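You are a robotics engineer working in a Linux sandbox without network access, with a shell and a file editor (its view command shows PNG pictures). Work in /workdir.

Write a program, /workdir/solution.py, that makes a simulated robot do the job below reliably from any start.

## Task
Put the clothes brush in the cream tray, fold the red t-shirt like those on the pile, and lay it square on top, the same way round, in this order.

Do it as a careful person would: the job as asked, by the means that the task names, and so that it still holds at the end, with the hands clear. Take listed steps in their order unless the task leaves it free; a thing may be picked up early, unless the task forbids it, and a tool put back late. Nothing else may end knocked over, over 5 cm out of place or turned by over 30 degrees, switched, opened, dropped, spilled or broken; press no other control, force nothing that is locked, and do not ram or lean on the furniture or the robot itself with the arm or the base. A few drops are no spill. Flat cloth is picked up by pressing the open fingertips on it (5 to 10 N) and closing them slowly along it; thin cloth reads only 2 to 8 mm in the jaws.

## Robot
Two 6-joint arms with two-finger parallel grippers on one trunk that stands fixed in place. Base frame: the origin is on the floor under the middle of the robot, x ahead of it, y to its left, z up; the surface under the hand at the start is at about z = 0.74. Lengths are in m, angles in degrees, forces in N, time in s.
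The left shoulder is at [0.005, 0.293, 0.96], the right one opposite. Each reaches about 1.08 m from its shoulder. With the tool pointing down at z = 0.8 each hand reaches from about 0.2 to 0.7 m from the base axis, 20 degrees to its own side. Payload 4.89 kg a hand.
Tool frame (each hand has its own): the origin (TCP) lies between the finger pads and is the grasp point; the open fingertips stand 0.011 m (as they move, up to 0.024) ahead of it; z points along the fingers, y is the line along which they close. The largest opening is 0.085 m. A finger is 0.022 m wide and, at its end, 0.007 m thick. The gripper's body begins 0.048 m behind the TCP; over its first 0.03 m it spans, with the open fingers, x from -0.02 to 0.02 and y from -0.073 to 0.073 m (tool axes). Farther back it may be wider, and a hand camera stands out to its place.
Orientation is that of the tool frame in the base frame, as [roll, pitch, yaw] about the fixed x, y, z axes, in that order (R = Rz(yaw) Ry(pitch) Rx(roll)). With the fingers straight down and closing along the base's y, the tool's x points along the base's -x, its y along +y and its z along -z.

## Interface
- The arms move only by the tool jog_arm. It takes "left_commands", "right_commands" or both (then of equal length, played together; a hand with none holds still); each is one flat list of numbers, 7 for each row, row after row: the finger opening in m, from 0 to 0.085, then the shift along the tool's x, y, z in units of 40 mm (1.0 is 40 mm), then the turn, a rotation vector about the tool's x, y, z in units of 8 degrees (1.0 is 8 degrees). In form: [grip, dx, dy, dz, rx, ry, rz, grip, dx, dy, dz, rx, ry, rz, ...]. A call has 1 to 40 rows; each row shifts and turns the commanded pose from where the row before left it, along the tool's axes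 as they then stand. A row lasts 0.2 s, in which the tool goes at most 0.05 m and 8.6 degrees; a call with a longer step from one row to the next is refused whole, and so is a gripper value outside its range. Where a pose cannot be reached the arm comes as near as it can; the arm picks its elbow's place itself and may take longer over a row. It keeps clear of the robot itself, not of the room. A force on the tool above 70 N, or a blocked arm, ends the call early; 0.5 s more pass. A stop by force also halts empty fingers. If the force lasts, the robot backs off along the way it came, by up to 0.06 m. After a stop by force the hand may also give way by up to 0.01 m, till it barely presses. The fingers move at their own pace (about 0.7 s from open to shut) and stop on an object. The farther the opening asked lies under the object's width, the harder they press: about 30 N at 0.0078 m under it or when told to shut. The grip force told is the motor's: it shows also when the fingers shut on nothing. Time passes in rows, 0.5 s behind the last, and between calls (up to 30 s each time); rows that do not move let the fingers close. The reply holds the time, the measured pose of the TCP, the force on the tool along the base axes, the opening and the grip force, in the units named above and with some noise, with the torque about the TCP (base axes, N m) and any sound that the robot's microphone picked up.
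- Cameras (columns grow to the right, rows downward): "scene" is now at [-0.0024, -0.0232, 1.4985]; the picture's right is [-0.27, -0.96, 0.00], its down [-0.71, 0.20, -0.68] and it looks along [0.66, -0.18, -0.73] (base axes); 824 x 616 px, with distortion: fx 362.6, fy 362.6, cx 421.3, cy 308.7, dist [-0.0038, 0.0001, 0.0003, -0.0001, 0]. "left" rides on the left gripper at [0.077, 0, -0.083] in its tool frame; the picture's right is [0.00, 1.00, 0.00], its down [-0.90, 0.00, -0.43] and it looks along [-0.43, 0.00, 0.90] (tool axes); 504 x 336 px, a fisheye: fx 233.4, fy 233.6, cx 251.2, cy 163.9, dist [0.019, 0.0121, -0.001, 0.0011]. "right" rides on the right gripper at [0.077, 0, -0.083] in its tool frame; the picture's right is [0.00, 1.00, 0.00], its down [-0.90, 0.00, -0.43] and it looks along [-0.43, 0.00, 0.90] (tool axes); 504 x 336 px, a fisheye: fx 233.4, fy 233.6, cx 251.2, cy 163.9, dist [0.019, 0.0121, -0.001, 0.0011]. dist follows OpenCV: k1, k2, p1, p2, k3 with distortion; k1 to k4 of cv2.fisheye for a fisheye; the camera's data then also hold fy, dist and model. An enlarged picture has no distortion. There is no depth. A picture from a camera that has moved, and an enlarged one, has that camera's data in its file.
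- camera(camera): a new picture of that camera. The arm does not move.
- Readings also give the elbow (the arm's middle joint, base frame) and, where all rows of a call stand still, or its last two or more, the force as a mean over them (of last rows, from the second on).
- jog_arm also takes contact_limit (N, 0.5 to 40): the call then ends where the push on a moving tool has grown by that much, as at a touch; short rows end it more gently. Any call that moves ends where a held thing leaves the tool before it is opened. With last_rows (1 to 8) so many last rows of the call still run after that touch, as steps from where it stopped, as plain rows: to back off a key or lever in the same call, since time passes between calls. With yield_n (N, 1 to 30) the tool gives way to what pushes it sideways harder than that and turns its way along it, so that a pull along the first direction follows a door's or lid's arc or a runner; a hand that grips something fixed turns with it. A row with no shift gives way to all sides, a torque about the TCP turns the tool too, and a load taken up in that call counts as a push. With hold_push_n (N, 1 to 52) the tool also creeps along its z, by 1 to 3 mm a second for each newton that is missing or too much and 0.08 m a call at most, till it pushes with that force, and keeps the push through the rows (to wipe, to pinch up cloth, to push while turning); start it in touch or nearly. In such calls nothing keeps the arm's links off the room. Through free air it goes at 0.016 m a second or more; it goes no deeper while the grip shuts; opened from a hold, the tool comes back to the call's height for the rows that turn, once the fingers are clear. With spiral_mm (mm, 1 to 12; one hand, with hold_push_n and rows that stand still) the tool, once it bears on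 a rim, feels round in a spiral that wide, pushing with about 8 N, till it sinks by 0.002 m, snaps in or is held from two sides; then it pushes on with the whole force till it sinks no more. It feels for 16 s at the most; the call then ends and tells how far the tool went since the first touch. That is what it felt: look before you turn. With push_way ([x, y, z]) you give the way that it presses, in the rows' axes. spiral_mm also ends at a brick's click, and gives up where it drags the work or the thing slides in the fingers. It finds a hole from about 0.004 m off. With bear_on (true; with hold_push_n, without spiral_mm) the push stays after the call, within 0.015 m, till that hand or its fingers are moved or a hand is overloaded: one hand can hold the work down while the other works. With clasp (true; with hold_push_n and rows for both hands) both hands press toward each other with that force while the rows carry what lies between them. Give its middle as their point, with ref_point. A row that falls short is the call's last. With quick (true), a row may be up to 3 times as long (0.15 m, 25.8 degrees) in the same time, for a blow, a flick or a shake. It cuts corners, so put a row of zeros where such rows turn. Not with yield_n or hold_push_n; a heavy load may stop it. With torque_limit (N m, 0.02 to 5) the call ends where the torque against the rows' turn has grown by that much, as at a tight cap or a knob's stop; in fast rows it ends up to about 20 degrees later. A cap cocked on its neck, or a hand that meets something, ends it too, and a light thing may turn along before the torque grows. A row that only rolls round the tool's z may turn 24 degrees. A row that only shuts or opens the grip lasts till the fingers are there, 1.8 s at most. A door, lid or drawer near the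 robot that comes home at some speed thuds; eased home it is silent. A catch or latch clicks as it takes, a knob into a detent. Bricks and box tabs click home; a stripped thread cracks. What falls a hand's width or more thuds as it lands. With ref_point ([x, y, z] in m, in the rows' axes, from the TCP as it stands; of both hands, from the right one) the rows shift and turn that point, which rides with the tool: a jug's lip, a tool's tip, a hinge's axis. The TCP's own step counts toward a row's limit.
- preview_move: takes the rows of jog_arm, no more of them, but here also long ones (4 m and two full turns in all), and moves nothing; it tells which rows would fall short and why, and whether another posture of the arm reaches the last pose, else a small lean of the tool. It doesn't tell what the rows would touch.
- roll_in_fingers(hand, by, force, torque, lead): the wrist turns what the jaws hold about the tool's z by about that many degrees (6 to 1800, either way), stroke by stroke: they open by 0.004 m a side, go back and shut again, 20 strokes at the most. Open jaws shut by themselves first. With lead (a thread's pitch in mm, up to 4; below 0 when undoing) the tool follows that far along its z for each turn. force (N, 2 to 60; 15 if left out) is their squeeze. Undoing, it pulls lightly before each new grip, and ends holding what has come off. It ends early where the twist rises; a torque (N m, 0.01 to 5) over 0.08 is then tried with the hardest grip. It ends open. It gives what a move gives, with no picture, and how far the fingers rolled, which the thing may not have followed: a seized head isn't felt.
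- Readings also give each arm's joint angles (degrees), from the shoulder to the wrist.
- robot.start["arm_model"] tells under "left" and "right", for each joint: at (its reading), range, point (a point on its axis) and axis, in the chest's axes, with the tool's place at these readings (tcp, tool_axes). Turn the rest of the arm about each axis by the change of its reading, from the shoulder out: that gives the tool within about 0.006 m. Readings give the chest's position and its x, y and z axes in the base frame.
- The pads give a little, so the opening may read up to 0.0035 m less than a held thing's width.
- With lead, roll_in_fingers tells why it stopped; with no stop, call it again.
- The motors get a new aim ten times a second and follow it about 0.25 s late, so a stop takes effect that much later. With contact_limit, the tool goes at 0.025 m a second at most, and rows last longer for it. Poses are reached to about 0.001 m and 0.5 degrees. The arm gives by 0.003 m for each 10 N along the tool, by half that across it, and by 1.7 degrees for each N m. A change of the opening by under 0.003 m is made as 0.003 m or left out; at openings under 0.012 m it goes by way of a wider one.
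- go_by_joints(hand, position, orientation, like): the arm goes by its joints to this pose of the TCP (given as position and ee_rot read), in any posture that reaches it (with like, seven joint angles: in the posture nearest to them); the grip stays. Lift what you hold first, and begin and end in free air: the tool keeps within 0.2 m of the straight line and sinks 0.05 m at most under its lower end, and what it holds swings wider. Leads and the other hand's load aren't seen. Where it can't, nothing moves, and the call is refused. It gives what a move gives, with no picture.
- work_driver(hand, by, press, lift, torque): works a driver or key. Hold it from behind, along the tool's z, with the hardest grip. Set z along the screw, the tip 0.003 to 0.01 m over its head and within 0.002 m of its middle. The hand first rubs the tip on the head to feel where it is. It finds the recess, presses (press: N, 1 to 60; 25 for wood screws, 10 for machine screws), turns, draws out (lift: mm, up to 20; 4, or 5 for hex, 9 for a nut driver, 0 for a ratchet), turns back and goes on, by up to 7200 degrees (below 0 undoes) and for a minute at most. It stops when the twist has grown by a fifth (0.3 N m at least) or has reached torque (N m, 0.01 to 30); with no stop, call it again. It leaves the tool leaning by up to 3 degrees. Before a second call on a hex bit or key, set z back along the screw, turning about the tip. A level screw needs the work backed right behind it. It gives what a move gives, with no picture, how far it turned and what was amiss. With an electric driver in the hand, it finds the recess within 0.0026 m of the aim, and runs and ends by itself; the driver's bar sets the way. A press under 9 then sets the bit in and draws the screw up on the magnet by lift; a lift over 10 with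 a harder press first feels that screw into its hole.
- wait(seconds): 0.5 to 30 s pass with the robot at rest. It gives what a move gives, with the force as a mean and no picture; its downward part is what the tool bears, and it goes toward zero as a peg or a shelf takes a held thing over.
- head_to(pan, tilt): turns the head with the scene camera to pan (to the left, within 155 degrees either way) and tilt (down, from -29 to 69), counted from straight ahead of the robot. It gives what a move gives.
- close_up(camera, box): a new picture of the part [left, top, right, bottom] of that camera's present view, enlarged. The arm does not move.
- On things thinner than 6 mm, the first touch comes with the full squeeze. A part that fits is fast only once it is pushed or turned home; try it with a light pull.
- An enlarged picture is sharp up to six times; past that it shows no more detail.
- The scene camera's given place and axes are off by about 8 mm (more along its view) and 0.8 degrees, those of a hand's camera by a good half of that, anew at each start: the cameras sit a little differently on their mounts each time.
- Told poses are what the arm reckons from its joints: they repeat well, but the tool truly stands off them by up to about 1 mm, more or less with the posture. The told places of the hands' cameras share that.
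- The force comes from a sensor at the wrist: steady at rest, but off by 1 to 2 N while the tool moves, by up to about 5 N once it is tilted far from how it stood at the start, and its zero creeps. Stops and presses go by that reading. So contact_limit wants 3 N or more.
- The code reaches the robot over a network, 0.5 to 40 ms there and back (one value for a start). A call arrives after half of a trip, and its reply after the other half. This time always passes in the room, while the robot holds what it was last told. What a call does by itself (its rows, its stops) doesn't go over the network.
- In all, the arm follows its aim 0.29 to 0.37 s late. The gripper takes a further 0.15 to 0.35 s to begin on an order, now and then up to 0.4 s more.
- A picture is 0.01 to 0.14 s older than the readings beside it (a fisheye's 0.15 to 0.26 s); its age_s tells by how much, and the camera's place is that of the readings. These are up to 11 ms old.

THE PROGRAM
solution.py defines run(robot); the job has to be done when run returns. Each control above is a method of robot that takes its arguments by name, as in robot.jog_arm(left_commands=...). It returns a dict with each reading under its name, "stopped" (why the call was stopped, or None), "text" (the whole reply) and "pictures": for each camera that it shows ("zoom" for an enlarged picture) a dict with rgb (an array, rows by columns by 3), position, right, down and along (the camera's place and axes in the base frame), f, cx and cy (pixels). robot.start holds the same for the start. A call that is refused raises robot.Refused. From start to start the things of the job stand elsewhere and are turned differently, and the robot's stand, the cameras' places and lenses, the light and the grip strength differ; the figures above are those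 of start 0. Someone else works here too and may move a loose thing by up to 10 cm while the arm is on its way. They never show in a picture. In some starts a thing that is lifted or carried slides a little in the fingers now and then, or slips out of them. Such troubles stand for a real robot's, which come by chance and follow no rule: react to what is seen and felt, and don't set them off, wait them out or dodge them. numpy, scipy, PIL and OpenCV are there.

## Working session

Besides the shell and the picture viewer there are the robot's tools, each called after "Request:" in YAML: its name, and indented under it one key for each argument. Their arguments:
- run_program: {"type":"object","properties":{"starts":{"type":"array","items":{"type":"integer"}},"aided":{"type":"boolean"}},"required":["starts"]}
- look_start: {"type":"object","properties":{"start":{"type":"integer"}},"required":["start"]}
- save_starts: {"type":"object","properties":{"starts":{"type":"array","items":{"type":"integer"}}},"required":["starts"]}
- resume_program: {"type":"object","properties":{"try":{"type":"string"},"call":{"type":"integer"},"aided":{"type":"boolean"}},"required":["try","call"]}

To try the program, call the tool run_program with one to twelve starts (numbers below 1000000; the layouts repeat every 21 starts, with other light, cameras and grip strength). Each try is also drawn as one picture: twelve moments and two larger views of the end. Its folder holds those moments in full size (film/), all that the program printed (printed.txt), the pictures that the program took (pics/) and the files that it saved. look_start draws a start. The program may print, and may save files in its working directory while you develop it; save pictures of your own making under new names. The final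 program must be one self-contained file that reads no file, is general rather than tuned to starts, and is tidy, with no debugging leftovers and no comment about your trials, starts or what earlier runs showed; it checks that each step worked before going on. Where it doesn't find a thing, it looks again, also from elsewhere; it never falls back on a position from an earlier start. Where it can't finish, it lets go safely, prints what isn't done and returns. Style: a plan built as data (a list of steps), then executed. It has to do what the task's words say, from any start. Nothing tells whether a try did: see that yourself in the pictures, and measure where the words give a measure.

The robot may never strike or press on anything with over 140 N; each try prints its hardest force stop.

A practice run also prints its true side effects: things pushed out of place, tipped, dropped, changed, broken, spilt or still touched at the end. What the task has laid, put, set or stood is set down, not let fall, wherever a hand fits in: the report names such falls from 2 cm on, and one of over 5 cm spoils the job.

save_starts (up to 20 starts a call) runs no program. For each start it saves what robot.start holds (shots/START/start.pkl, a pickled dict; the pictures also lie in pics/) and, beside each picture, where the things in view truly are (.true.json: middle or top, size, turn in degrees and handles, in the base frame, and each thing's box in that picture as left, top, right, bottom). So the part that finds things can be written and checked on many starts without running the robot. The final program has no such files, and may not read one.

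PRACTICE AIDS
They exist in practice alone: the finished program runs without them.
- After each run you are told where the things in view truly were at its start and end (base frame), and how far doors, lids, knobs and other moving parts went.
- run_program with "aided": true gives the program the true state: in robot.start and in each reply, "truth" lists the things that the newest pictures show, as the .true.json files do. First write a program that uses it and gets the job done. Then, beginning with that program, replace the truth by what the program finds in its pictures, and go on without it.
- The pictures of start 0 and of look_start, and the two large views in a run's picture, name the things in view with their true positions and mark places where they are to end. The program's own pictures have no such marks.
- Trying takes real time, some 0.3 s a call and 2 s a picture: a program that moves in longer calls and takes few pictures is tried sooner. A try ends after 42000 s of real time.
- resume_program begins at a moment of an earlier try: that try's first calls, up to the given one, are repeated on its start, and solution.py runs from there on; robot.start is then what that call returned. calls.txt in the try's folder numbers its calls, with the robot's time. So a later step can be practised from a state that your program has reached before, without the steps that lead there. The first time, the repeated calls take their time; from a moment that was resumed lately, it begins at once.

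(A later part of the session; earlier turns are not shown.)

```bash
cd /workdir && cat dev/lib2.py dev/lib3.py dev/lib4.py
```

```text
def rect(c, yaw, lx, ly):
    n, l = unit(yaw), unit(yaw + 90)
    return np.array([np.asarray(c[:2]) + a * lx / 2 * n + b * ly / 2 * l for a, b in ((1, 1), (1, -1), (-1, -1), (-1, 1))])


def sample(pic, P):
    uv = project(pic, P).astype(np.float32)
    return cv2.remap(np.ascontiguousarray(pic["rgb"]), uv[..., 0], uv[..., 1], cv2.INTER_LINEAR), uv


class World:
    def __init__(self, b, start=None):
        self.b = b
        p = b.pic("scene") if start is None else start["pictures"]["scene"]
        s = b.last if start is None else start
        self.tray = np.array(truth(s, "cream tray")["centre"])
        br = truth(s, "clothes brush")
        a = br["yaw"] + 90 - 10.5
        self.pile = np.array(br["centre"][:2]) + 0.042 * unit(a) - 0.068 * unit(a + 90)
        self.pile_yaw = a
        self.T = Desk(*find_front_edge(p, (self.tray[:2] + self.pile) / 2)[:2])
        self.pile_poly = rect(self.pile, a, 0.372, 0.286)
        self.v_left = self.T.uv(self.tray)[1] - 0.05
        self.v_right = self.T.uv(self.pile_poly)[:, 1].max()
        self.vc = (self.v_left + self.v_right) / 2

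    def off_pile(self, pic, uv):
        poly = rect(self.pile, self.pile_yaw, 0.44, 0.35)
        hull = cv2.convexHull(project(pic, [[*q, z] for q in poly for z in (TZ, TZ + 0.05)]).astype(np.int32))
        m = np.full(pic["rgb"].shape[:2], 255, np.uint8)
        cv2.fillPoly(m, [hull], 0)
        return cv2.remap(m, uv[..., 0], uv[..., 1], cv2.INTER_NEAREST) > 0

    def hang_length(self, h):
        b = self.b
        pic = b.pic("scene"); b.tell()
        p = b.pos(h)
        side = unit(np.degrees(np.arctan2(p[1], p[0])) + 90)
        S, Z = np.meshgrid(np.arange(-0.15, 0.15, 0.004), np.arange(p[2], TZ, -0.004))
        rgb, uv = sample(pic, np.dstack([p[0] + S * side[0], p[1] + S * side[1], Z]))
        rows = np.nonzero((red(rgb) & self.off_pile(pic, uv)).sum(1) >= 2)[0]
        return 0.004 * rows.max()

    def regrasp(self, h, height):
        b, T, o = self.b, self.T, OTHER[h]
        v = np.clip(0.0, self.v_right + 0.2, self.v_left - 0.2)
        spot = T.at(max(0.14, 0.55 - T.d), v)
        way = np.array([*unit(T.a + SIDE[h] * 62), 0])
        wait = spot + np.array([*(-0.12 * T.n - SIDE[h] * 0.36 * T.l), 0.25])
        up = spot - 0.06 * way + [0, 0, height]
        p = b.cmd[h][0]
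        b.fly({h: ([p[0], p[1], max(p[2], TZ + 0.4)],), o: (wait, heading(o, wait), 0.06)}, {h: (up, heading(h, up))})
        ell = self.hang_length(h)
        end = spot + 0.28 * way + [0, 0, max(ell - 0.19, 0.15)]
        b.fly({h: (spot - 0.06 * way + [0, 0, min(height, ell + 0.03)],)}, {h: (end,), "step": 0.04})
        pic = b.pic("scene"); b.tell()
        u = project(pic, spot + 0.03 * way)
        pic = b.zoom("scene", [u[0] - 120, u[1] - 100, u[0] + 120, u[1] + 80])
        X, Y = np.meshgrid(spot[0] + np.arange(-0.22, 0.22, 0.002), spot[1] + np.arange(-0.22, 0.22, 0.002), indexing="ij")
        rgb, uv = sample(pic, np.dstack([X, Y, np.full_like(X, TZ + 0.005)]))
        m = cv2.morphologyEx((red(rgb) & self.off_pile(pic, uv)).astype(np.uint8), cv2.MORPH_OPEN, np.ones((3, 3))) > 0
        P = np.stack([X[m], Y[m]], 1)
        root = (spot + 0.4 * way)[:2]
        k = np.argmax(np.linalg.norm(P - root, axis=1) * ((P - spot[:2]) @ way[:2] < 0.15))
        d = P[np.linalg.norm(P - P[k], axis=1) < 0.05].mean(0) - P[k]
        d /= np.linalg.norm(d)
        g = P[k] + 0.02 * d
        print("hang %.3f tip" % ell, P[k])
        b.pinch({o: (g, np.degrees(np.arctan2(d[1], d[0])))}, g0=0.05, over=0.03)
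        return ell

    def hand_over(self, h):
        b, o = self.b, OTHER[h]
        p, q = b.cmd[h][0], b.cmd[o][0]
        z = max(p[2] - 0.1, TZ + 0.2)
        b.fly({h: ([p[0], p[1], z],), o: ([q[0], q[1], TZ + 0.35],)})
        b.go({h: (None, None, 0.07)})

    def spread(self, ell, height, u=0.15):
        b, T = self.b, self.T
        w0 = ell - 0.08
        b.fly(self.pair(u, self.vc, height, w0))
        return b.stretch(most=ell + 0.2)

    def pair(self, u, v, z, w, a=0):
        T = self.T
        c, l = T.at(u, v, z), np.array([*unit(T.a + a + 90), 0])
        return {"left": (c + l * w / 2, T.a + a + 45), "right": (c - l * w / 2, T.a + a - 45)}

    def park_and_look(self, u=0.3):
        b, T = self.b, self.T
        L, R = [0.45, max(0.55, self.vc + 0.55), 1.05], [0.48, min(-0.45, self.vc - 0.5), 1.1]
        b.fly({h: (b.cmd[h][0] + [-0.04, 0, 0.08],) for h in HANDS}, {"left": (L, 10, 0.06), "right": (R, 0, 0.06)})
        p = b.pic("scene"); b.tell()
        u = project(p, T.at(u, self.vc))
        z = b.zoom("scene", [u[0] - 220, u[1] - 150, u[0] + 220, u[1] + 180])
        b.show("parked")
        return z


LAYOUTS = {'0': {'a': 2.75, 'd': 0.4054, 'pile': [0.7424, -0.7118], 'pile_yaw': 6.5, 'tray': [0.581, 0.167, 0.751], 'v0': 0.3689}, '1': {'a': -2.5, 'd': 0.4973, 'pile': [0.7644, -0.3994], 'pile_yaw': -0.5, 'tray': [0.69, 0.476, 0.751], 'v0': 0.7356}, '2': {'a': -6.25, 'd': 0.3411, 'pile': [0.6583, -0.3537], 'pile_yaw': -5.5, 'tray': [0.577, 0.545, 0.751], 'v0': 0.8346}, '3': {'a': -2.25, 'd': 0.409, 'pile': [0.6468, -0.5009], 'pile_yaw': -7.5, 'tray': [0.578, 0.265, 0.751], 'v0': 0.5175}, '4': {'a': 5.25, 'd': 0.4919, 'pile': [0.8324, -0.5574], 'pile_yaw': -0.5, 'tray': [0.623, 0.334, 0.751], 'v0': 0.5056}, '5': {'a': -1.0, 'd': 0.3599, 'pile':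 [0.6369, -0.3445], 'pile_yaw': -10.5, 'tray': [0.552, 0.564, 0.751], 'v0': 0.8035}, '6': {'a': -5.25, 'd': 0.5553, 'pile': [0.7308, -0.4019], 'pile_yaw': -7.5, 'tray': [0.748, 0.369, 0.751], 'v0': 0.6659}, '7': {'a': -41.5, 'd': 0.5489, 'pile': [0.3013, -0.8149], 'pile_yaw': -44.5, 'tray': [0.831, -0.143, 0.751], 'v0': 0.6735}, '8': {'a': 4.75, 'd': 0.402, 'pile': [0.7041, -0.4373], 'pile_yaw': 3.5, 'tray': [0.553, 0.391, 0.751], 'v0': 0.5739}, '9': {'a': 1.0, 'd': 0.4455, 'pile': [0.7626, -0.4985], 'pile_yaw': -17.5, 'tray': [0.615, 0.416, 0.751], 'v0': 0.6352}, '10': {'a': 1.0, 'd': 0.498, 'pile': [0.8355, -0.4295], 'pile_yaw': -8.5, 'tray': [0.676, 0.414, 0.751], 'v0': 0.6321}, '11': {'a': 7.75, 'd': 0.5408, 'pile': [0.9146, -0.3766], 'pile_yaw': 23.5, 'tray': [0.643, 0.474, 0.751], 'v0': 0.613}, '12': {'a': 2.75, 'd': 0.3252, 'pile': [0.5803, -0.0981], 'pile_yaw': 19.5, 'tray': [0.47, 0.646, 0.751], 'v0': 0.8527}, '13': {'a': -0.25, 'd': 0.4559, 'pile': [0.7653, -0.4698], 'pile_yaw': -15.5, 'tray': [0.651, 0.353, 0.751], 'v0': 0.5858}, '14': {'a': 0.0, 'd': 0.263, 'pile': [0.637, -0.3999], 'pile_yaw': -13.5, 'tray': [0.454, 0.354, 0.751], 'v0': 0.584}, '15': {'a': 4.75, 'd': 0.3765, 'pile': [0.7573, -0.3797], 'pile_yaw': 5.5, 'tray': [0.512, 0.416, 0.751], 'v0': 0.6022}, '16': {'a': 6.5, 'd': 0.447, 'pile': [0.7929, -0.4591], 'pile_yaw': 2.5, 'tray': [0.592, 0.309, 0.751], 'v0': 0.47}, '17': {'a': 8.0, 'd': 0.496, 'pile': [0.7802, -0.2015], 'pile_yaw': 4.5, 'tray': [0.608, 0.577, 0.751], 'v0': 0.7168}, '18': {'a': -5.0, 'd': 0.4904, 'pile': [0.7276, -0.4531], 'pile_yaw': 9.5, 'tray': [0.726, 0.48, 0.751], 'v0': 0.7714}, '19': {'a': -3.5, 'd': 0.3132, 'pile': [0.609, -0.4508], 'pile_yaw': -2.5, 'tray': [0.502, 0.41, 0.751], 'v0': 0.6699}}


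class World2(World):
    def __init__(self, b):
        self.b = b
        b.pic("scene")
        t = truth(b.last, "folded red t-shirt") or truth(b.r.start, "folded red t-shirt")
        if b.s["time"] > 1:
            k = min(LAYOUTS, key=lambda k: np.linalg.norm(np.array(LAYOUTS[k]["pile"]) - t["centre"][:2]) + 0.3 * abs(wrap(LAYOUTS[k]["pile_yaw"] - t["yaw"] - 90)) / 57)
        else:
            k = min(LAYOUTS, key=lambda k: np.linalg.norm(np.array(LAYOUTS[k]["tray"]) - truth(b.r.start, "cream tray")["centre"]))
        L = LAYOUTS[k]
        self.k = int(k)
        print("layout", k)
        self.T = Desk(L["a"], L["d"])
        self.tray = np.array(L["tray"])
        self.pile, self.pile_yaw, self.v0 = np.array(L["pile"]), L["pile_yaw"], L["v0"]
        self.pile_poly = rect(self.pile, self.pile_yaw, 0.372, 0.286)
        self.v_right = self.T.uv(self.pile_poly)[:, 1].max()
        self.v_left = self.v0 - 0.11
        self.vc = (self.v_left + self.v_right) / 2

    def slide_tray(self, dv):
        b, T = self.b, self.T
        t = truth(b.last, "cream tray")
        a = t["yaw"] + 90
        p = np.array([*(np.array(t["centre"][:2]) + 0.048 * unit(a + 90)), TZ + 0.031])
        R = down(a)
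        b.fly({"left": (p + [0, 0, 0.08], a, 0.03)})
        b.go({"left": (p + [0, 0, 0.08], R)}, {"left": (p,), "step": 0.03}, {"left": (None, None, 0.0)})
        b.show("tray gripped")
        q = p + [*(dv * T.l), 0]
        b.go({"left": (q,), "step": 0.035}, {"left": (None, None, 0.03)}, {"left": (q + [0, 0, 0.1],)})
        b.show("tray moved")

    def own(self):
        self.b.pic("scene")
        self.b.tell()
        return np.array(truth(self.b.last, "red t-shirt")["own_corners"])

    def look(self, u=0.33, wide=230):
        p = self.b.last["pictures"].get("scene") or self.b.pic("scene")
        c = project(p, self.T.at(u, self.vc))
        return self.b.zoom("scene", [c[0] - wide, c[1] - 0.7 * wide, c[0] + wide, c[1] + 0.8 * wide])


def place(src, dst):
    """Rigid 2-D map taking the points src onto dst."""
    src, dst = np.asarray(src, float), np.asarray(dst, float)
    a, c = src - src.mean(0), dst - dst.mean(0)
    t = np.arctan2((a[:, 0] * c[:, 1] - a[:, 1] * c[:, 0]).sum(), (a * c).sum())
    M = np.array([[np.cos(t), -np.sin(t)], [np.sin(t), np.cos(t)]])
    return lambda p: (np.asarray(p, float) - src.mean(0)) @ M.T + dst.mean(0)


def deg(d):
    return float(np.degrees(np.arctan2(d[1], d[0])))


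def pinch_pose(h, xy, yaw, z=TZ + 0.02, over=0.04, spread=90):
    p = np.array([xy[0], xy[1], z])
    best = None
    for dev in np.arange(-spread, spread + 1, 10):
        y = heading(h, p) + wrap(yaw + dev - heading(h, p), 180)
        for lean in range(0, 41, 5):
            R = down(y, lean, y)
            k = ik(h, p + [0, 0, over], R)
            if k and k[1] < 0.805:
                c = abs(dev) + 1.5 * lean
                if best is None or c < best[0]:
                    best = (c, y, lean, R)
                break
    return best[1:]


def tool_at(xy, R, z, g, along=0.0):
    """Pose at which the fingertips, open by g, stand at height z over the table at xy."""
    a = R.apply([0, 0, 1.0])
    x = R.apply([1.0, 0, 0]) * [1, 1, 0]
    foot = np.array([xy[0], xy[1], TZ + z + 0.009 * np.hypot(a[0], a[1])]) + along * x / np.linalg.norm(x)
    return (foot - a * tip(g), R, g)


def pinch2(b, grasps, g0=0.05, rows=5, force=7.0, z0=0.0, over=0.04):
    poses = {h: pinch_pose(h, *grasps[h]) for h in grasps}
    z = {h: z0 for h in grasps}
    at = lambda dz, g, s=0.0: {h: tool_at(grasps[h][0], poses[h][2], z[h] + dz, g, s) for h in grasps}
    b.fly({h: (at(z0 + over + 0.03, g0)[h][0], poses[h][0], g0) for h in poses})
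    b.go(at(over, g0), dict(at(0.01, g0), step=0.03), at(0.003, g0), at(0.0, g0), step=0.049, turn=8.5)
    log = []
    for _ in range(4):
        f = {h: b.force(h)[2] for h in grasps}
        log.append([round(v, 1) for v in f.values()])
        if all(abs(v - force) < 0.35 * force for v in f.values()):
            break
        for h in grasps:
            z[h] -= np.clip((force - f[h]) * 0.0003, -0.003, 0.003)
        b.go(at(0, g0))
    t0 = b.s["time"]
    legs = [at(0.0003 * k / rows, g0 * (1 - k / rows), 0.0012 * (k % 2)) for k in range(1, rows + 1)]
    legs += [at(0.0005, 0, 0.0012 * (k % 2)) for k in range(rows + 1, rows + 4)]
    b.go(*legs)
    print("pinch2", {h: (round(poses[h][0]), poses[h][1], "z %.4f" % z[h], b.force(h)[2], b.s[h + "_opening"], b.s[h + "_grasp_force"]) for h in poses}, log, "closing %.1f" % (b.s["time"] - t0))
    return {h: (grasps[h][0], poses[h][2], z[h]) for h in grasps}


def unpinch(b, spots, g1=0.05, rows=4, dz=0.0):
    """spots: {hand: (xy, rot, z)}"""
    at = lambda e, g, s=0.0: {h: tool_at(xy, R, z + e, g, s) for h, (xy, R, z) in spots.items()}
    b.go(dict(at(dz + 0.012, 0), step=0.03), at(dz + 0.004, 0), at(dz, 0))
    f = [b.force(h)[2] for h in spots]
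    legs = [at(dz, g1 * k / rows, 0.0012 * (k % 2)) for k in range(1, rows + 1)]
    legs += [at(dz, g1, 0.0012 * (k % 2)) for k in range(rows + 1, rows + 3)]
    b.go(*legs, at(0.01, g1), at(0.05, g1), at(0.09, g1))
    print("unpinch", f, b.s["time"])


def body(h, p, R):
    """Spheres (x, y, z, radius) that cover the arm at this tool pose, or None out of reach."""
    k = ik(h, p, R)
    if k is None:
        return None
    q = np.radians(k[0])
    s = SIDE[h]
    f = np.array([np.cos(q[0]), -s * np.sin(q[0]), 0])
    n = np.array([np.sin(q[0]), s * np.cos(q[0]), 0])
    up = np.array([0, 0, 1.0])
    sh = np.array([*BASE[h], 0.96])
    el = sh + 0.425 * (np.sin(q[1]) * f + np.cos(q[1]) * up)
    w1 = el + 0.392 * (np.sin(q[1] + q[2]) * f + np.cos(q[1] + q[2]) * up)
    x, y, z = R.as_matrix().T
    p = np.asarray(p, float)
    w2, w3 = w1 - 0.134 * n, p - 0.242 * z
    a5 = (w3 - w2) / 0.1
    links = [(sh - 0.138 * n, el - 0.138 * n, 0.062, 8), (el - 0.15 * n, el + 0.01 * n, 0.066, 4), (el, w1, 0.048, 10), (w1 + 0.01 * n, w2, 0.048, 4),
             (w2 - 0.025 * a5, w3, 0.048, 4), (w3 - 0.025 * z, p - 0.09 * z, 0.045, 6), (p - 0.06 * z - 0.04 * y, p - 0.06 * z + 0.04 * y, 0.025, 4),
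             (p - 0.03 * z, p + 0.008 * z, 0.016, 3), (p - 0.095 * z + 0.04 * x, p - 0.092 * z + 0.082 * x, 0.022, 2)]
    return np.vstack([np.c_[np.linspace(a, c, m), np.full(m, r)] for a, c, r, m in links])


def gap(A, B):
    return float((np.linalg.norm(A[:, None, :3] - B[None, :, :3], axis=2) - A[:, None, 3] - B[None, :, 3]).min())


def grasp_options(h, xy, yaw, z=TZ + 0.02, over=0.04, spread=90):
    p = np.array([xy[0], xy[1], z])
    out = []
    for dev in np.arange(-spread, spread + 1, 15):
        y0 = heading(h, p) + wrap(yaw + dev - heading(h, p), 180)
        for y in (y0, y0 - 180 * np.sign(y0 - heading(h, p))):
            if abs(y - heading(h, p)) > 125:
                continue
            for lean in (0, 10, 20, 30, 40, -15, -30):
                R = down(y, lean, y)
                k = ik(h, p + [0, 0, over], R)
                if k and 0.25 < k[1] < 0.805:
                    out.append((abs(dev) + 0.7 * abs(lean) + 0.1 * abs(y - heading(h, p)), y, lean, R, body(h, p, R)))
    return sorted(out, key=lambda o: o[0])


def choose_poses(grasps, want=0.05):
    opts = {h: grasp_options(h, *grasps[h])[:40] for h in grasps}
    if len(opts) == 1:
        return {h: o[0][1:4] for h, o in opts.items()}
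    best = min(((a[0] + c[0] + 2000 * max(0, want - gap(a[4], c[4])), a, c) for a in opts["left"] for c in opts["right"]), key=lambda t: t[0])
    print("   poses cost %.0f gap %.3f" % (best[0], gap(best[1][4], best[2][4])))
    return {"left": best[1][1:4], "right": best[2][1:4]}


def pinch3(b, grasps, g0=0.05, rows=4, force=7.0, z0=0.0, over=0.04, fly=True):
    poses = choose_poses(grasps)
    z = {h: z0 for h in grasps}
    at = lambda dz, g, s=0.0: {h: tool_at(grasps[h][0], poses[h][2], z[h] + dz, g, s) for h in grasps}
    if fly:
        b.fly({h: (at(over + 0.04, g0)[h][0], poses[h][0], g0) for h in poses})
    b.go(at(over, g0), dict(at(0.01, g0), step=0.03), at(0.003, g0), at(0.0, g0), step=0.049, turn=8.5)
    log = []
    for _ in range(6):
        f = {h: b.force(h)[2] for h in grasps}
        log.append([round(v, 1) for v in f.values()])
        if all(abs(v - force) < 0.4 * force for v in f.values()):
            break
        for h in grasps:
            z[h] -= np.clip((force - f[h]) * 0.0003, -0.004, 0.003)
        b.go(at(0, g0))
    legs = [at(0.0003 * k / rows, g0 * (1 - k / rows), 0.0012 * (k % 2)) for k in range(1, rows + 1)]
    legs += [at(0.0005, 0, 0.0012 * (k % 2)) for k in range(rows + 1, rows + 4)]
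    b.go(*legs)
    print("pinch3", {h: (round(poses[h][0]), poses[h][1], "z %.4f" % z[h], b.force(h)[2], b.s[h + "_opening"], b.s[h + "_grasp_force"]) for h in poses}, log, "t", b.s["time"])
    return {h: (np.asarray(grasps[h][0]), poses[h][2], z[h]) for h in grasps}


def carry(b, h, a, ya, za, c, yc, zc):
    """Brush from a (long axis ya, top za) to c."""
    ya = heading(h, a) + wrap(ya - heading(h, a), 180)
    yc = ya + wrap(yc - ya, 180)
    for lean in range(0, 46, 5):
        ks = [ik(h, [*q, z + 0.05], down(y, lean, y)) for q, y, z in ((a, ya, za), (c, yc, zc))]
        if all(k and k[1] < 0.805 for k in ks):
            break
    else:
        return False
    if b is None:
        return True
    Ra, Rc = down(ya, lean, ya), down(yc, lean, yc)
    pa, pc = np.array([*a, za - 0.002]), np.array([*c, zc - 0.002])
    b.fly({h: (pa + [0, 0, 0.12], ya, 0.075)})
    b.go({h: (pa + [0, 0, 0.05], Ra)}, {h: (pa,), "step": 0.025}, {h: (None, None, 0.03)})
    b.show("brush held")
    top = max(za, zc) + 0.05
    b.go({h: ([*a, top],)}, {h: ([*(np.asarray(a) + c) / 2, top + 0.13], down((ya + yc) / 2, lean, (ya + yc) / 2))}, {h: ([*c, top], Rc)}, {h: (pc + [0, 0, 0.008],), "step": 0.03})
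    b.go({h: (pc - [0, 0, 0.006],)}, step=0.004, contact_limit=3)
    b.go({h: (None, None, 0.056)}, {h: (b.cmd[h][0] + [0, 0, 0.06],)})
    return True


def brush_step(b, W):
    T = W.T
    br, tr = truth(b.last, "clothes brush"), truth(b.last, "cream tray")
    a, ya, c, yc = np.array(br["centre"][:2]), br["yaw"] + 90, np.array(tr["centre"][:2]), tr["yaw"] + 90
    for h in HANDS:
        if carry(None, h, a, ya, 0.809, c, yc, 0.774):
            b.fly({OTHER[h]: ([0.45, -SIDE[h] * 0.75, 1.1],)})
            carry(b, h, a, ya, 0.809, c, yc, 0.774)
            b.fly({h: ([0.5, SIDE[h] * 0.4, 1.0], 0)})
            return
    m = T.at(0.085, T.uv(c)[1] - 0.17)[:2]
    b.fly({"left": ([0.45, 0.7, 1.1],)})
    carry(b, "right", a, ya, 0.809, m, T.a + 20, 0.77)
    b.fly({"right": ([0.5, -0.4, 1.0], 0)})
    carry(b, "left", m, T.a + 20, 0.77, c, yc, 0.774)
    b.fly({"left": ([0.5, 0.4, 1.0], 0)})


def regrasp2(b, W, h, height):
    T, o = W.T, OTHER[h]
    v = np.clip(0.0, W.v_right + 0.27, W.v_left - 0.27)
    spot = T.at(max(0.14, 0.55 - T.d), v)
    way = np.array([*unit(T.a + SIDE[h] * 62), 0])
    wait = spot + np.array([*(-0.1 * T.n - SIDE[h] * 0.4 * T.l), 0.25])
    up = spot - 0.06 * way + [0, 0, height]
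    p = b.cmd[h][0]
    b.fly({h: ([p[0], p[1], max(p[2], TZ + 0.45)],), o: (wait, heading(o, wait), 0.05)}, {h: (up, heading(h, up))})
    ell = W.hang_length(h)
    end = spot + 0.28 * way + [0, 0, max(ell - 0.19, 0.15)]
    b.fly({h: (spot - 0.06 * way + [0, 0, min(height, ell + 0.04)],)}, {h: (end,), "step": 0.04})
    pic = b.pic("scene"); b.tell()
    u = project(pic, spot + 0.03 * way)
    pic = b.zoom("scene", [u[0] - 120, u[1] - 100, u[0] + 120, u[1] + 80])
    X, Y = np.meshgrid(spot[0] + np.arange(-0.22, 0.22, 0.002), spot[1] + np.arange(-0.22, 0.22, 0.002), indexing="ij")
    rgb, uv = sample(pic, np.dstack([X, Y, np.full_like(X, TZ + 0.005)]))
    m = cv2.morphologyEx((red(rgb) & W.off_pile(pic, uv)).astype(np.uint8), cv2.MORPH_OPEN, np.ones((3, 3))) > 0
    P = np.stack([X[m], Y[m]], 1)
    root = (spot + 0.4 * way)[:2]
    k = np.argmax(np.linalg.norm(P - root, axis=1) * ((P - spot[:2]) @ way[:2] < 0.15))
    d = P[np.linalg.norm(P - P[k], axis=1) < 0.05].mean(0) - P[k]
    d /= np.linalg.norm(d)
    print("hang %.3f tip" % ell, P[k])
    pinch3(b, {o: (P[k] + 0.028 * d, deg(d))}, g0=0.05, over=0.03, z0=0.001)
    return ell


def lay(b, W, w, ell, u_tail, v, stop, g=0.0):
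    """Both hands w apart, cloth hanging ell below them: lay it away from the robot until `stop` of it is still in the air."""
    T = W.T
    u0 = max(0.44 - T.d, u_tail - 0.1)
    hold = lambda u, z: {h: (T.at(u, v + SIDE[h] * w / 2, z), T.a + SIDE[h] * g) for h in HANDS}
    legs = [hold(u0, ell + 0.04), hold(u_tail + 0.16, ell - 0.06), hold(u_tail + 0.33, ell - 0.22), hold(u_tail + ell - stop + 0.03, stop + 0.02)]
    return legs, hold
```

```bash
cd /workdir && cat dev/lib5.py dev/e10.py dev/e11.py dev/fake.py dev/tools.py dev/mont.py; ls runs/014_start19 runs/014_start19/pics; mkdir -p data/014; cp -r runs/014_start19/pics data/014/
```

```text
from scipy.optimize import least_squares


def axes_of(pic):
    return np.stack([pic["right"], pic["down"], pic["along"]], 1)


def corrected(pic, fix):
    A = axes_of(pic)
    B = A @ Rot.from_rotvec(fix[:3]).as_matrix()
    return dict(pic, position=np.asarray(pic["position"]) + A @ fix[3:], right=B[:, 0], down=B[:, 1], along=B[:, 2])


def hidden(cam, P, spheres, margin=0.0):
    d = np.asarray(P, float).reshape(-1, 3) - cam
    n = np.linalg.norm(d, axis=1)
    d = d / n[:, None]
    c = spheres[:, :3] - cam
    t = np.minimum(d @ c.T, n[:, None])
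    return ((c * c).sum(1) - 2 * t * (d @ c.T) + t * t < (spheres[:, 3] + margin) ** 2).any(1).reshape(np.shape(P)[:-1])


def find_fingertip(pic, p, R):
    x, y, z = R.as_matrix().T
    y = y * np.sign(y @ (np.asarray(pic["position"]) - p))
    foot = p + 0.0236 * z + 0.007 * y
    res = 0.0005
    S, H = np.meshgrid(np.arange(-0.07, 0.07, res), np.arange(-0.09, 0.09, res))
    rgb, uv = sample(pic, foot + S[..., None] * x + H[..., None] * z)
    g = np.log(rgb.astype(np.float32).max(2) + 20)
    s, t = np.meshgrid(np.arange(-0.02, 0.0201, res), np.arange(-0.016, 0.0121, res))
    score = cv2.matchTemplate(g, 1 - ((abs(s) < 0.011) & (t < 0)).astype(np.float32), cv2.TM_CCOEFF_NORMED)
    i, j = np.unravel_index(np.argmax(score), score.shape)
    return foot, uv[i + 32, j + 40], score[i, j], (S[0, j + 40], H[i + 32, 0])


def calibrate(b, spots):
    obs = []
    for pair in spots:
        cam = np.asarray(b.pic("scene")["position"])
        yaws = {h: deg(p[:2] - cam[:2]) - SIDE[h] * 90 for h, p in pair.items()}
        b.fly({h: (p + [0, 0, 0.16], yaws[h], 0.0) for h, p in pair.items()}, {h: (p,) for h, p in pair.items()})
        scene = b.pic("scene")
        for h, p in pair.items():
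            c = project(scene, p)
            pic = b.zoom("scene", [c[0] - 70, c[1] - 45, c[0] + 70, c[1] + 60])
            foot, uv, sc, off = find_fingertip(pic, b.pos(h), b.rot(h))
            print("tip", h, p, "score %.2f" % sc, np.round(off, 4))
            if sc > 0.75:
                obs.append((pic, foot, uv))
        b.fly({h: (p + [0, 0, 0.16],) for h, p in pair.items()})
    prior = np.array([0.012] * 3 + [0.008, 0.008, 0.012])
    res = lambda f: np.concatenate([(project(corrected(pic, f), foot) - uv) / pic["f"] / 0.0015 for pic, foot, uv in obs] + [f / prior])
    r = least_squares(res, np.zeros(6))
    print("fix", np.round(r.x, 4).tolist(), "res", np.round(r.fun, 1))
    return r.x


class Shape:
    res = 0.002

    def __init__(self, pic, W, centre, z=TZ + 0.006, half=0.5):
        self.o = np.asarray(centre[:2]) - half
        g = np.arange(0, 2 * half, self.res)
        X, Y = np.meshgrid(self.o[0] + g, self.o[1] + g, indexing="ij")
        self.rgb, uv = sample(pic, np.dstack([X, Y, np.full_like(X, z)]))
        m = cv2.morphologyEx((red(self.rgb) & W.off_pile(pic, uv)).astype(np.uint8), cv2.MORPH_OPEN, np.ones((3, 3)))
        lab, n = ndimage.label(m)
        self.mask = ndimage.binary_fill_holes(lab == 1 + np.argmax(np.bincount(lab.ravel())[1:]))
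        self.points = np.stack([X[self.mask], Y[self.mask]], 1)

    def reach(self, p, d, most=0.45):
        t = np.arange(0, most, 0.001)
        q = (np.asarray(p) + t[:, None] * d - self.o) / self.res
        hit = ndimage.map_coordinates(self.mask.astype(np.float32), q.T, order=1) > 0.5
        return t[hit].max() if hit.any() else 0.0


def stack_frame(S, neck, a):
    for _ in range(2):
        xs = np.linspace(-0.11, 0.11, 12)
        ys = [S.reach(neck + x * unit(a + 90), unit(a)) for x in xs]
        k = np.polyfit(xs, ys, 1)
        a -= np.degrees(np.arctan(k[0]))
    top = max(S.reach(neck + x * unit(a + 90) + 0.1 * unit(a), -unit(a)) for x in np.linspace(-0.1, 0.1, 41)) - 0.1
    o = neck - top * unit(a)
    prof = {s: [round(S.reach(o + y * unit(a), s * unit(a + 90)), 3) for y in np.arange(0.05, 0.36, 0.05)] for s in (1, -1)}
    print("stack a %.1f length %.3f top %.3f" % (a, k[1] + top, top), prof)
    return o, a, k[1] + top


def lift_to(b, first, z=0.3):
    b.fly({h: (b.cmd[h][0] + [0, 0, 0.06],) for h in HANDS}, {h: ([*(0.75 * b.cmd[h][0][:2] + 0.25 * first[h][0][:2]), TZ + z],) for h in HANDS}, first)


def run(robot):
    b = Bot2(robot)
    W = World2(b)
    T = W.T
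    b.last = robot.start
    heap = np.array(truth(b.last, "red t-shirt")["centre"])
    brush_step(b, W)
    c = T.at(0.3, W.vc)
    b.head(np.degrees(np.arctan2(c[1], c[0])), 38)
    b.pic("scene")
    if truth(b.last, "cream tray") is None:
        b.last = robot.start
    W.slide_tray(0.17)
    b.fly({"right": ([heap[0], heap[1], 0.95], heading("right", heap), 0.06), "left": ([0.5, 0.5, 1.05],)}, {"right": ([heap[0], heap[1], 0.85],)})
    b.go({"right": (None, None, 0.0)})
    regrasp2(b, W, "right", 0.75)
    p, q = b.cmd["right"][0], b.cmd["left"][0]
    b.fly({"right": ([p[0], p[1] - 0.05, p[2] - 0.1],), "left": (q + [0, 0.08, 0.3],)})
    b.go({"right": (None, None, 0.07)})
    ell = regrasp2(b, W, "left", 0.86)
    v = np.clip(0.0, W.v_right + 0.37, W.v_left - 0.3)
    W.vc = v
    w = W.spread(ell, 0.6) - 0.025
    um = 1.02 - T.d
    for k in range(2):
        b.pic("scene"); b.tell()
        C = np.array(truth(b.last, "red t-shirt")["own_corners"])
        near = {h: int(np.argmin(np.linalg.norm(C - b.pos(h), axis=1))) for h in HANDS}
        ell = b.pos("left")[2] - C[:, 2].min()
        print("holding", near, "ell %.3f" % ell)
        ut = max(0.07, 0.5 - T.d)
        legs, hold = lay(b, W, w, ell, ut, v, 0.2, g=30)
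        b.fly(*legs[:3], hold(min(um, ut + ell), 0.06), step=0.045)
        b.fly({h: (b.cmd[h][0] - [0, SIDE[h] * 0.012, 0.02],) for h in HANDS})
        b.let_go()
        W.park_and_look()
        C = np.array(truth(b.last, "red t-shirt")["own_corners"])
        if sorted(near.values()) == [2, 3] or k == 1:
            break
        mid = np.array(truth(b.last, "red t-shirt")["centre"][:2])
        gr = {}
        for h, i in (("left", 3), ("right", 2)):
            d = (mid - C[i, :2]) / np.linalg.norm(mid - C[i, :2])
            gr[h] = (C[i, :2] + 0.025 * d, deg(d))
        if C[3, 1] < C[2, 1]:
            print("wrong parity")
            return
        pinch3(b, gr, z0=0.001)
        lift_to(b, W.pair(0.15, v, 0.62, 0.6))
        w = b.stretch(most=0.75) - 0.025
    L, R = (C[0, :2], C[1, :2]) if T.uv(C[0])[1] > T.uv(C[1])[1] else (C[1, :2], C[0, :2])
    a = deg(L - R) - 90
    sp = pinch3(b, {"left": (L + 0.018 * unit(a), a), "right": (R + 0.018 * unit(a), a)}, g0=0.04)
    w = np.linalg.norm(L - R)
    ut = max(0.07, 0.46 - T.d)
    legs, hold = lay(b, W, w, 0.675, ut, v, 0.3)
    lift_to(b, hold(0.22, 0.72), 0.4)
    b.fly(legs[0])
    W.own()
    b.fly(*legs[1:], step=0.04)
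    C = W.own()
    W.look(u=0.2, wide=170)
    neck = np.array(truth(b.last, "red t-shirt")["neck"][:2])
    un = T.uv(neck)[0] - 0.018
    b.fly(hold(un + 0.15, 0.1), hold(un + 0.09, 0.045), hold(un + 0.05, 0.032), step=0.04)
    b.let_go(g=0.03)
    W.park_and_look()


def survey(b, W, fix, c):
    b.fly({h: (b.cmd[h][0] + [0, SIDE[h] * 0.05, 0.08],) for h in HANDS}, {"left": ([0.45, max(0.55, c[1] + 0.55), 1.05], 0, 0.04), "right": ([0.48, min(-0.45, c[1] - 0.5), 1.1], 0, 0.04)})
    p = b.pic("scene"); b.tell()
    neck = np.array(truth(b.last, "red t-shirt")["neck"][:2])
    u = project(p, [*c, TZ])
    pic = corrected(b.zoom("scene", [u[0] - 160, u[1] - 110, u[0] + 160, u[1] + 130]), fix)
    return Shape(pic, W, c), neck


def side_fold(b, o, a, ell, S, s):
    n, l = unit(a), s * unit(a + 90)
    far = "left" if s > 0 else "right"
    ys = {far: ell - 0.035, OTHER[far]: 0.1}
    xs = {h: min(S.reach(o + y * n, l), 0.245) - 0.02 for h, y in ys.items()}
    sp = pinch3(b, {h: (o + ys[h] * n + xs[h] * l, a + 90) for h in ys}, g0=0.045, z0=0.002)
    legs = []
    for t in (25, 55, 90, 125, 155, 180):
        c, sn = np.cos(np.radians(t)), np.sin(np.radians(t))
        legs.append({h: tool_at(o + ys[h] * n + (0.14 + (xs[h] - 0.14 - 0.012 * t / 180) * c) * l, sp[h][1], 0.002 + 0.014 * t / 180 + 0.75 * (xs[h] - 0.14) * sn, 0) for h in ys})
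    b.go(*legs, step=0.025)
    b.show("folded")
    b.pic("scene")
    b.go({h: (None, None, 0.04) for h in ys}, {h: (b.cmd[h][0] + [*(-0.02 * l), 0.005],) for h in ys}, {h: (b.cmd[h][0] + [*(-0.035 * l), 0.06],) for h in ys})


def to_pile(b, W, o, a, ell, S):
    n, l = unit(a), unit(a + 90)
    y = ell - 0.022
    xs = {h: SIDE[h] * (S.reach(o + (ell - 0.04) * n, SIDE[h] * l) - 0.033) for h in HANDS}
    sp = pinch3(b, {h: (o + y * n + xs[h] * l, a) for h in HANDS}, g0=0.055, z0=0.006)
    pn, pl = unit(W.pile_yaw), unit(W.pile_yaw + 90)
    here = lambda yy, z: {h: ([*(o + yy * n + xs[h] * l), TZ + z], a) for h in HANDS}
    there = lambda yy, z: {h: ([*(W.pile + yy * pn + xs[h] * pl), TZ + 0.039 + z], W.pile_yaw) for h in HANDS}
    b.fly(here(y - 0.03, 0.1), here(y - 0.15, 0.25), here(0.05, 0.38), here(0.05, 0.44), step=0.035)
    b.show("hang")
    W.own(); W.look(u=0.45, wide=200)
    b.fly(there(0.2, 0.39), step=0.035)
    b.show("over")
    W.own()
    b.fly(there(0.1, 0.31), there(-0.05, 0.17), there(-0.15, 0.07), there(-0.175, 0.04), step=0.03)
    b.show("laid")
    W.own()
    b.go({h: (None, None, 0.05) for h in HANDS}, {h: (b.cmd[h][0] + [*(-0.03 * pn), 0.004],) for h in HANDS}, {h: (b.cmd[h][0] + [*(-0.05 * pn), 0.06],) for h in HANDS})


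def inspect(b, W):
    b.fly({"left": ([0.45, 0.5, 1.05], 0), "right": ([*(W.pile + 0.0 * unit(W.pile_yaw)), 1.05], W.pile_yaw, 0.085)})
    b.go({"right": ([*(W.pile + 0.12 * unit(W.pile_yaw)), 1.08], down(W.pile_yaw, -15, W.pile_yaw))})
    b.pic("right"); b.tell()
    b.zoom("right", [100, 30, 404, 260])
    b.fly({"right": ([0.55, 0.0, 1.15], 20)})
    p = b.pic("scene")
    u = project(p, [*W.pile, TZ])
    b.zoom("scene", [u[0] - 120, u[1] - 100, u[0] + 120, u[1] + 80])


def run(robot):
    b = Bot2(robot)
    W = World2(b)
    T = W.T
    c = np.array(truth(b.last, "red t-shirt")["centre"][:2])
    W.vc = T.uv(c)[1]
    fix = calibrate(b, [{"left": T.at(0.1, W.vc + 0.2, 0.04), "right": T.at(0.1, W.vc - 0.25, 0.04)}, {"left": T.at(0.55, W.vc + 0.4, 0.04), "right": T.at(0.6, W.vc - 0.4, 0.04)}])
    a = T.a
    for s in (1, -1):
        S, neck = survey(b, W, fix, c)
        o, a, ell = stack_frame(S, neck, a)
        side_fold(b, o, a, ell, S, s)
    S, neck = survey(b, W, fix, c)
    o, a, ell = stack_frame(S, neck, a)
    to_pile(b, W, o, a, ell, S)
    inspect(b, W)
"""Kinematics-only stand-in for catching errors before a slow run."""
import sys, pickle, json, runpy, numpy as np
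from scipy.spatial.transform import Rotation as Rot
sys.path.insert(0,'/workdir/dev')
import lib0
G={}
exec(''.join(open('/workdir/dev/lib%d.py'%i).read() for i in range(5)),G)
class Refused(Exception): pass
class Fake:
    Refused=Refused
    def __init__(s,i):
        s.start=pickle.load(open(f'/workdir/shots/{i}/start.pkl','rb'))
        T={}
        for c in ['scene','left','right']:
            for t in json.load(open(f'/workdir/shots/{i}/pics/000_{c}.true.json'))['things']: T[t['name']]=t
        s.start['truth']=list(T.values()); s.st=dict(s.start); s.t=0
    def jog_arm(s,contact_limit=None,**kw):
        st=dict(s.st); st['stopped']=None
        tr={h:[(np.array(st[h+'_position']),Rot.from_euler('xyz',st[h+'_ee_rot'],degrees=True))] for h in ('left','right')}
        for h in ('left','right'):
            c=kw.get(h+'_commands')
            if c is None: continue
            c=np.array(c).reshape(-1,7); assert 1<=len(c)<=40
            if contact_limit: c=c[:max(1,len(c)//3)]; st['stopped']='the force on the tool changed'
            p=np.array(st[h+'_position']); R=Rot.from_euler('xyz',st[h+'_ee_rot'],degrees=True)
            for r in c:
                k=3 if kw.get('quick') else 1
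                assert np.linalg.norm(r[1:4])*0.04<=0.05*k and np.linalg.norm(r[4:])*8<=8.6*k and 0<=r[0]<=0.085, r
                p=p+R.apply(r[1:4]*0.04); R=R*Rot.from_rotvec(np.radians(r[4:]*8))
                q=lib0.ik(h,p,R); tr[h].append((p,R))
                if q is None or q[1]>0.812 or q[0][2]>160 or abs(q[0][5])>172: print('   !! reach',h,p.round(2),q)
            st[h+'_position']=p.tolist(); st[h+'_ee_rot']=R.as_euler('xyz',degrees=True).tolist(); st[h+'_opening']=max(0.005,round(float(r[0]),3)); n=len(c)
        gs=[]
        for k in range(1,n+1):
            B=[G['body'](h,*tr[h][min(k,len(tr[h])-1)]) for h in tr]
            if B[0] is not None and B[1] is not None: gs.append((G['gap'](*B),k))
        if gs and min(gs)[0]<0.02: print('   !! arms',np.round(min(gs),3),'t',s.t,[tr[h][min(min(gs)[1],len(tr[h])-1)][0].round(2) for h in tr])
        s.t+=0.6+0.2*n; st['time']=round(s.t,1); s.st=st
        return st
    def camera(s,camera): return dict(s.start)
    def close_up(s,camera,box): return dict(s.start,pictures={'zoom':s.start['pictures'][camera]})
    def head_to(s,pan,tilt): s.t+=1.1; return s.st
    def wait(s,seconds): return s.st
for i in sys.argv[1:]:
    print('--- start',i); runpy.run_path('/workdir/solution.py')['run'](Fake(int(i)))
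import sys, json, pickle, glob
import numpy as np, cv2
sys.path.insert(0,'/workdir/dev')
from lib0 import project, plan_view, red
def load(f):
    d=json.load(open(f.replace('.png','.json')))
    d={k:(np.array(v) if isinstance(v,list) else v) for k,v in d.items()}
    d['rgb']=cv2.imread(f)[...,::-1].copy()
    return d
def gridview(f,z,x0,x1,y0,y1,res=0.001,grid=0.1):
    v=plan_view(load(f),z,x0,x1,y0,y1,res)
    o=v.copy()
    for x in np.arange(np.ceil(x0/grid)*grid,x1,grid):
        r=int((x1-x)/res); cv2.line(o,(0,r),(o.shape[1],r),(255,255,0),1); cv2.putText(v,'%.1f'%x,(2,r),0,0.4,(0,0,0),1)
    for y in np.arange(np.ceil(y0/grid)*grid,y1,grid):
        c=int((y1-y)/res); cv2.line(o,(c,0),(c,o.shape[0]),(255,255,0),1); cv2.putText(v,'%.1f'%y,(c,12),0,0.4,(0,0,0),1)
    return cv2.addWeighted(v,0.7,o,0.3,0)
def save(f,ims,cols=None):
    if isinstance(ims,list):
        cols=cols or len(ims)
        h=max(i.shape[0] for i in ims); w=max(i.shape[1] for i in ims)
        W=np.zeros((h*((len(ims)+cols-1)//cols),w*cols,3),np.uint8)
        for k,i in enumerate(ims): W[(k//cols)*h:(k//cols)*h+i.shape[0],(k%cols)*w:(k%cols)*w+i.shape[1]]=i
        ims=W
    cv2.imwrite(f,ims[...,::-1])
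import sys
from PIL import Image, ImageDraw
out, cols, w = sys.argv[1], int(sys.argv[2]), int(sys.argv[3])
ims=[Image.open(f).convert('RGB') for f in sys.argv[4:]]
ims=[i.resize((w,int(i.height*w/i.width)),Image.LANCZOS) for i in ims]
h=max(i.height for i in ims)
W=Image.new('RGB',(cols*w,h*((len(ims)+cols-1)//cols)))
for k,(i,f) in enumerate(zip(ims,sys.argv[4:])):
    W.paste(i,((k%cols)*w,(k//cols)*h))
    ImageDraw.Draw(W).text(((k%cols)*w+3,(k//cols)*h+2),'/'.join(f.split('/')[-3:])[-45:].replace('runs/','').replace('.png','').replace('.jpg',''),fill=(255,255,0))
W.save(out)
runs/014_start19:
calls.txt
film
film.png
log.txt
pics
printed.txt
solution.py

runs/014_start19/pics:
090_zoom.json
090_zoom.png
091_scene.json
091_scene.png
092_scene.json
092_scene.png
094_scene.json
094_scene.png
095_zoom.json
095_zoom.png
096_zoom.json
096_zoom.png
098_scene.json
098_scene.png
100_scene.json
100_scene.png
101_zoom.json
101_zoom.png
102_zoom.json
102_zoom.png
105_scene.json
105_scene.png
106_zoom.json
106_zoom.png
113_scene.json
113_scene.png
116_scene.json
116_scene.png
117_zoom.json
117_zoom.png
125_scene.json
125_scene.png
128_scene.json
128_scene.png
129_zoom.json
129_zoom.png
138_scene.json
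138_scene.png
139_zoom.json
139_zoom.png
141_scene.json
141_scene.png
143_scene.json
143_scene.png
147_right.json
147_right.png
148_zoom.json
148_zoom.png
151_scene.json
151_scene.png
152_zoom.json
152_zoom.png
```

View /workdir/runs/014_start19/film.png

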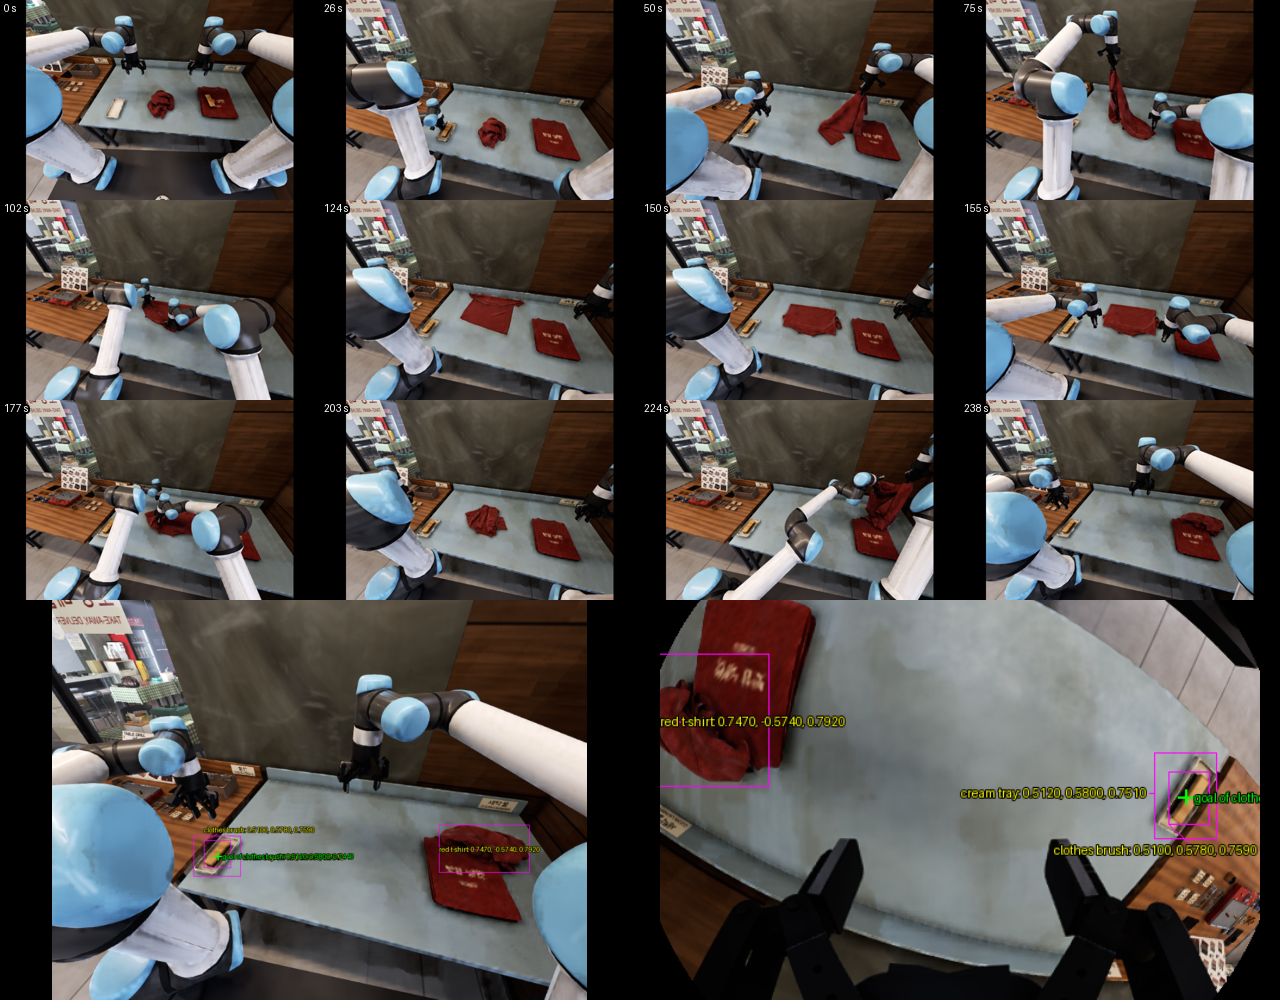

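```bash
cd /workdir && python3 dev/mont.py /tmp/m.png 3 620 runs/014_start19/pics/{106_zoom,113_scene,117_zoom,125_scene,129_zoom,139_zoom}.png; grep -n "" runs/014_start19/calls.txt | tail -62 | cut -c1-220
```

```text
65:65 147.4 s jog_arm
66:66 150.2 s jog_arm
67:67 150.2 s camera
68:68 150.2 s close_up
69:69 150.2 s camera
70:70 150.3 s camera
71:71 153.6 s jog_arm
72:72 153.7 s camera
73:73 153.7 s close_up
74:74 153.7 s close_up
75:75 155.1 s jog_arm
76:76 155.2 s camera
77:77 158.8 s jog_arm
78:78 158.8 s camera
79:79 158.8 s close_up
80:80 158.8 s close_up
81:81 160.4 s jog_arm
82:82 164.2 s jog_arm
83:83 164.2 s camera
84:84 164.3 s close_up
85:85 169.6 s jog_arm
86:86 171.2 s jog_arm
87:87 172.0 s jog_arm
88:88 174.1 s jog_arm
89:89 176.9 s jog_arm
90:90 176.9 s camera
91:91 179.4 s jog_arm
92:92 183.3 s jog_arm
93:93 183.4 s camera
94:94 183.4 s close_up
95:95 187.6 s jog_arm
96:96 189.4 s jog_arm
97:97 190.2 s jog_arm
98:98 191.0 s jog_arm
99:99 193.0 s jog_arm
100:100 196.1 s jog_arm
101:101 196.1 s camera
102:102 198.6 s jog_arm
103:103 203.2 s jog_arm
104:104 203.2 s camera
105:105 203.2 s close_up
106:106 207.9 s jog_arm
107:107 209.5 s jog_arm
108:108 210.3 s jog_arm
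109:109 211.1 s jog_arm
110:110 211.9 s jog_arm
111:111 215.0 s jog_arm
112:112 219.2 s jog_arm
113:113 219.2 s camera
114:114 219.2 s close_up
115:115 223.9 s jog_arm
116:116 223.9 s camera
117:117 225.1 s jog_arm
118:118 225.1 s camera
119:119 227.2 s jog_arm
120:120 233.6 s jog_arm
121:121 235.2 s jog_arm
122:122 235.2 s camera
123:123 235.2 s close_up
124:124 238.2 s jog_arm
125:125 238.2 s camera
126:126 238.2 s close_up
```

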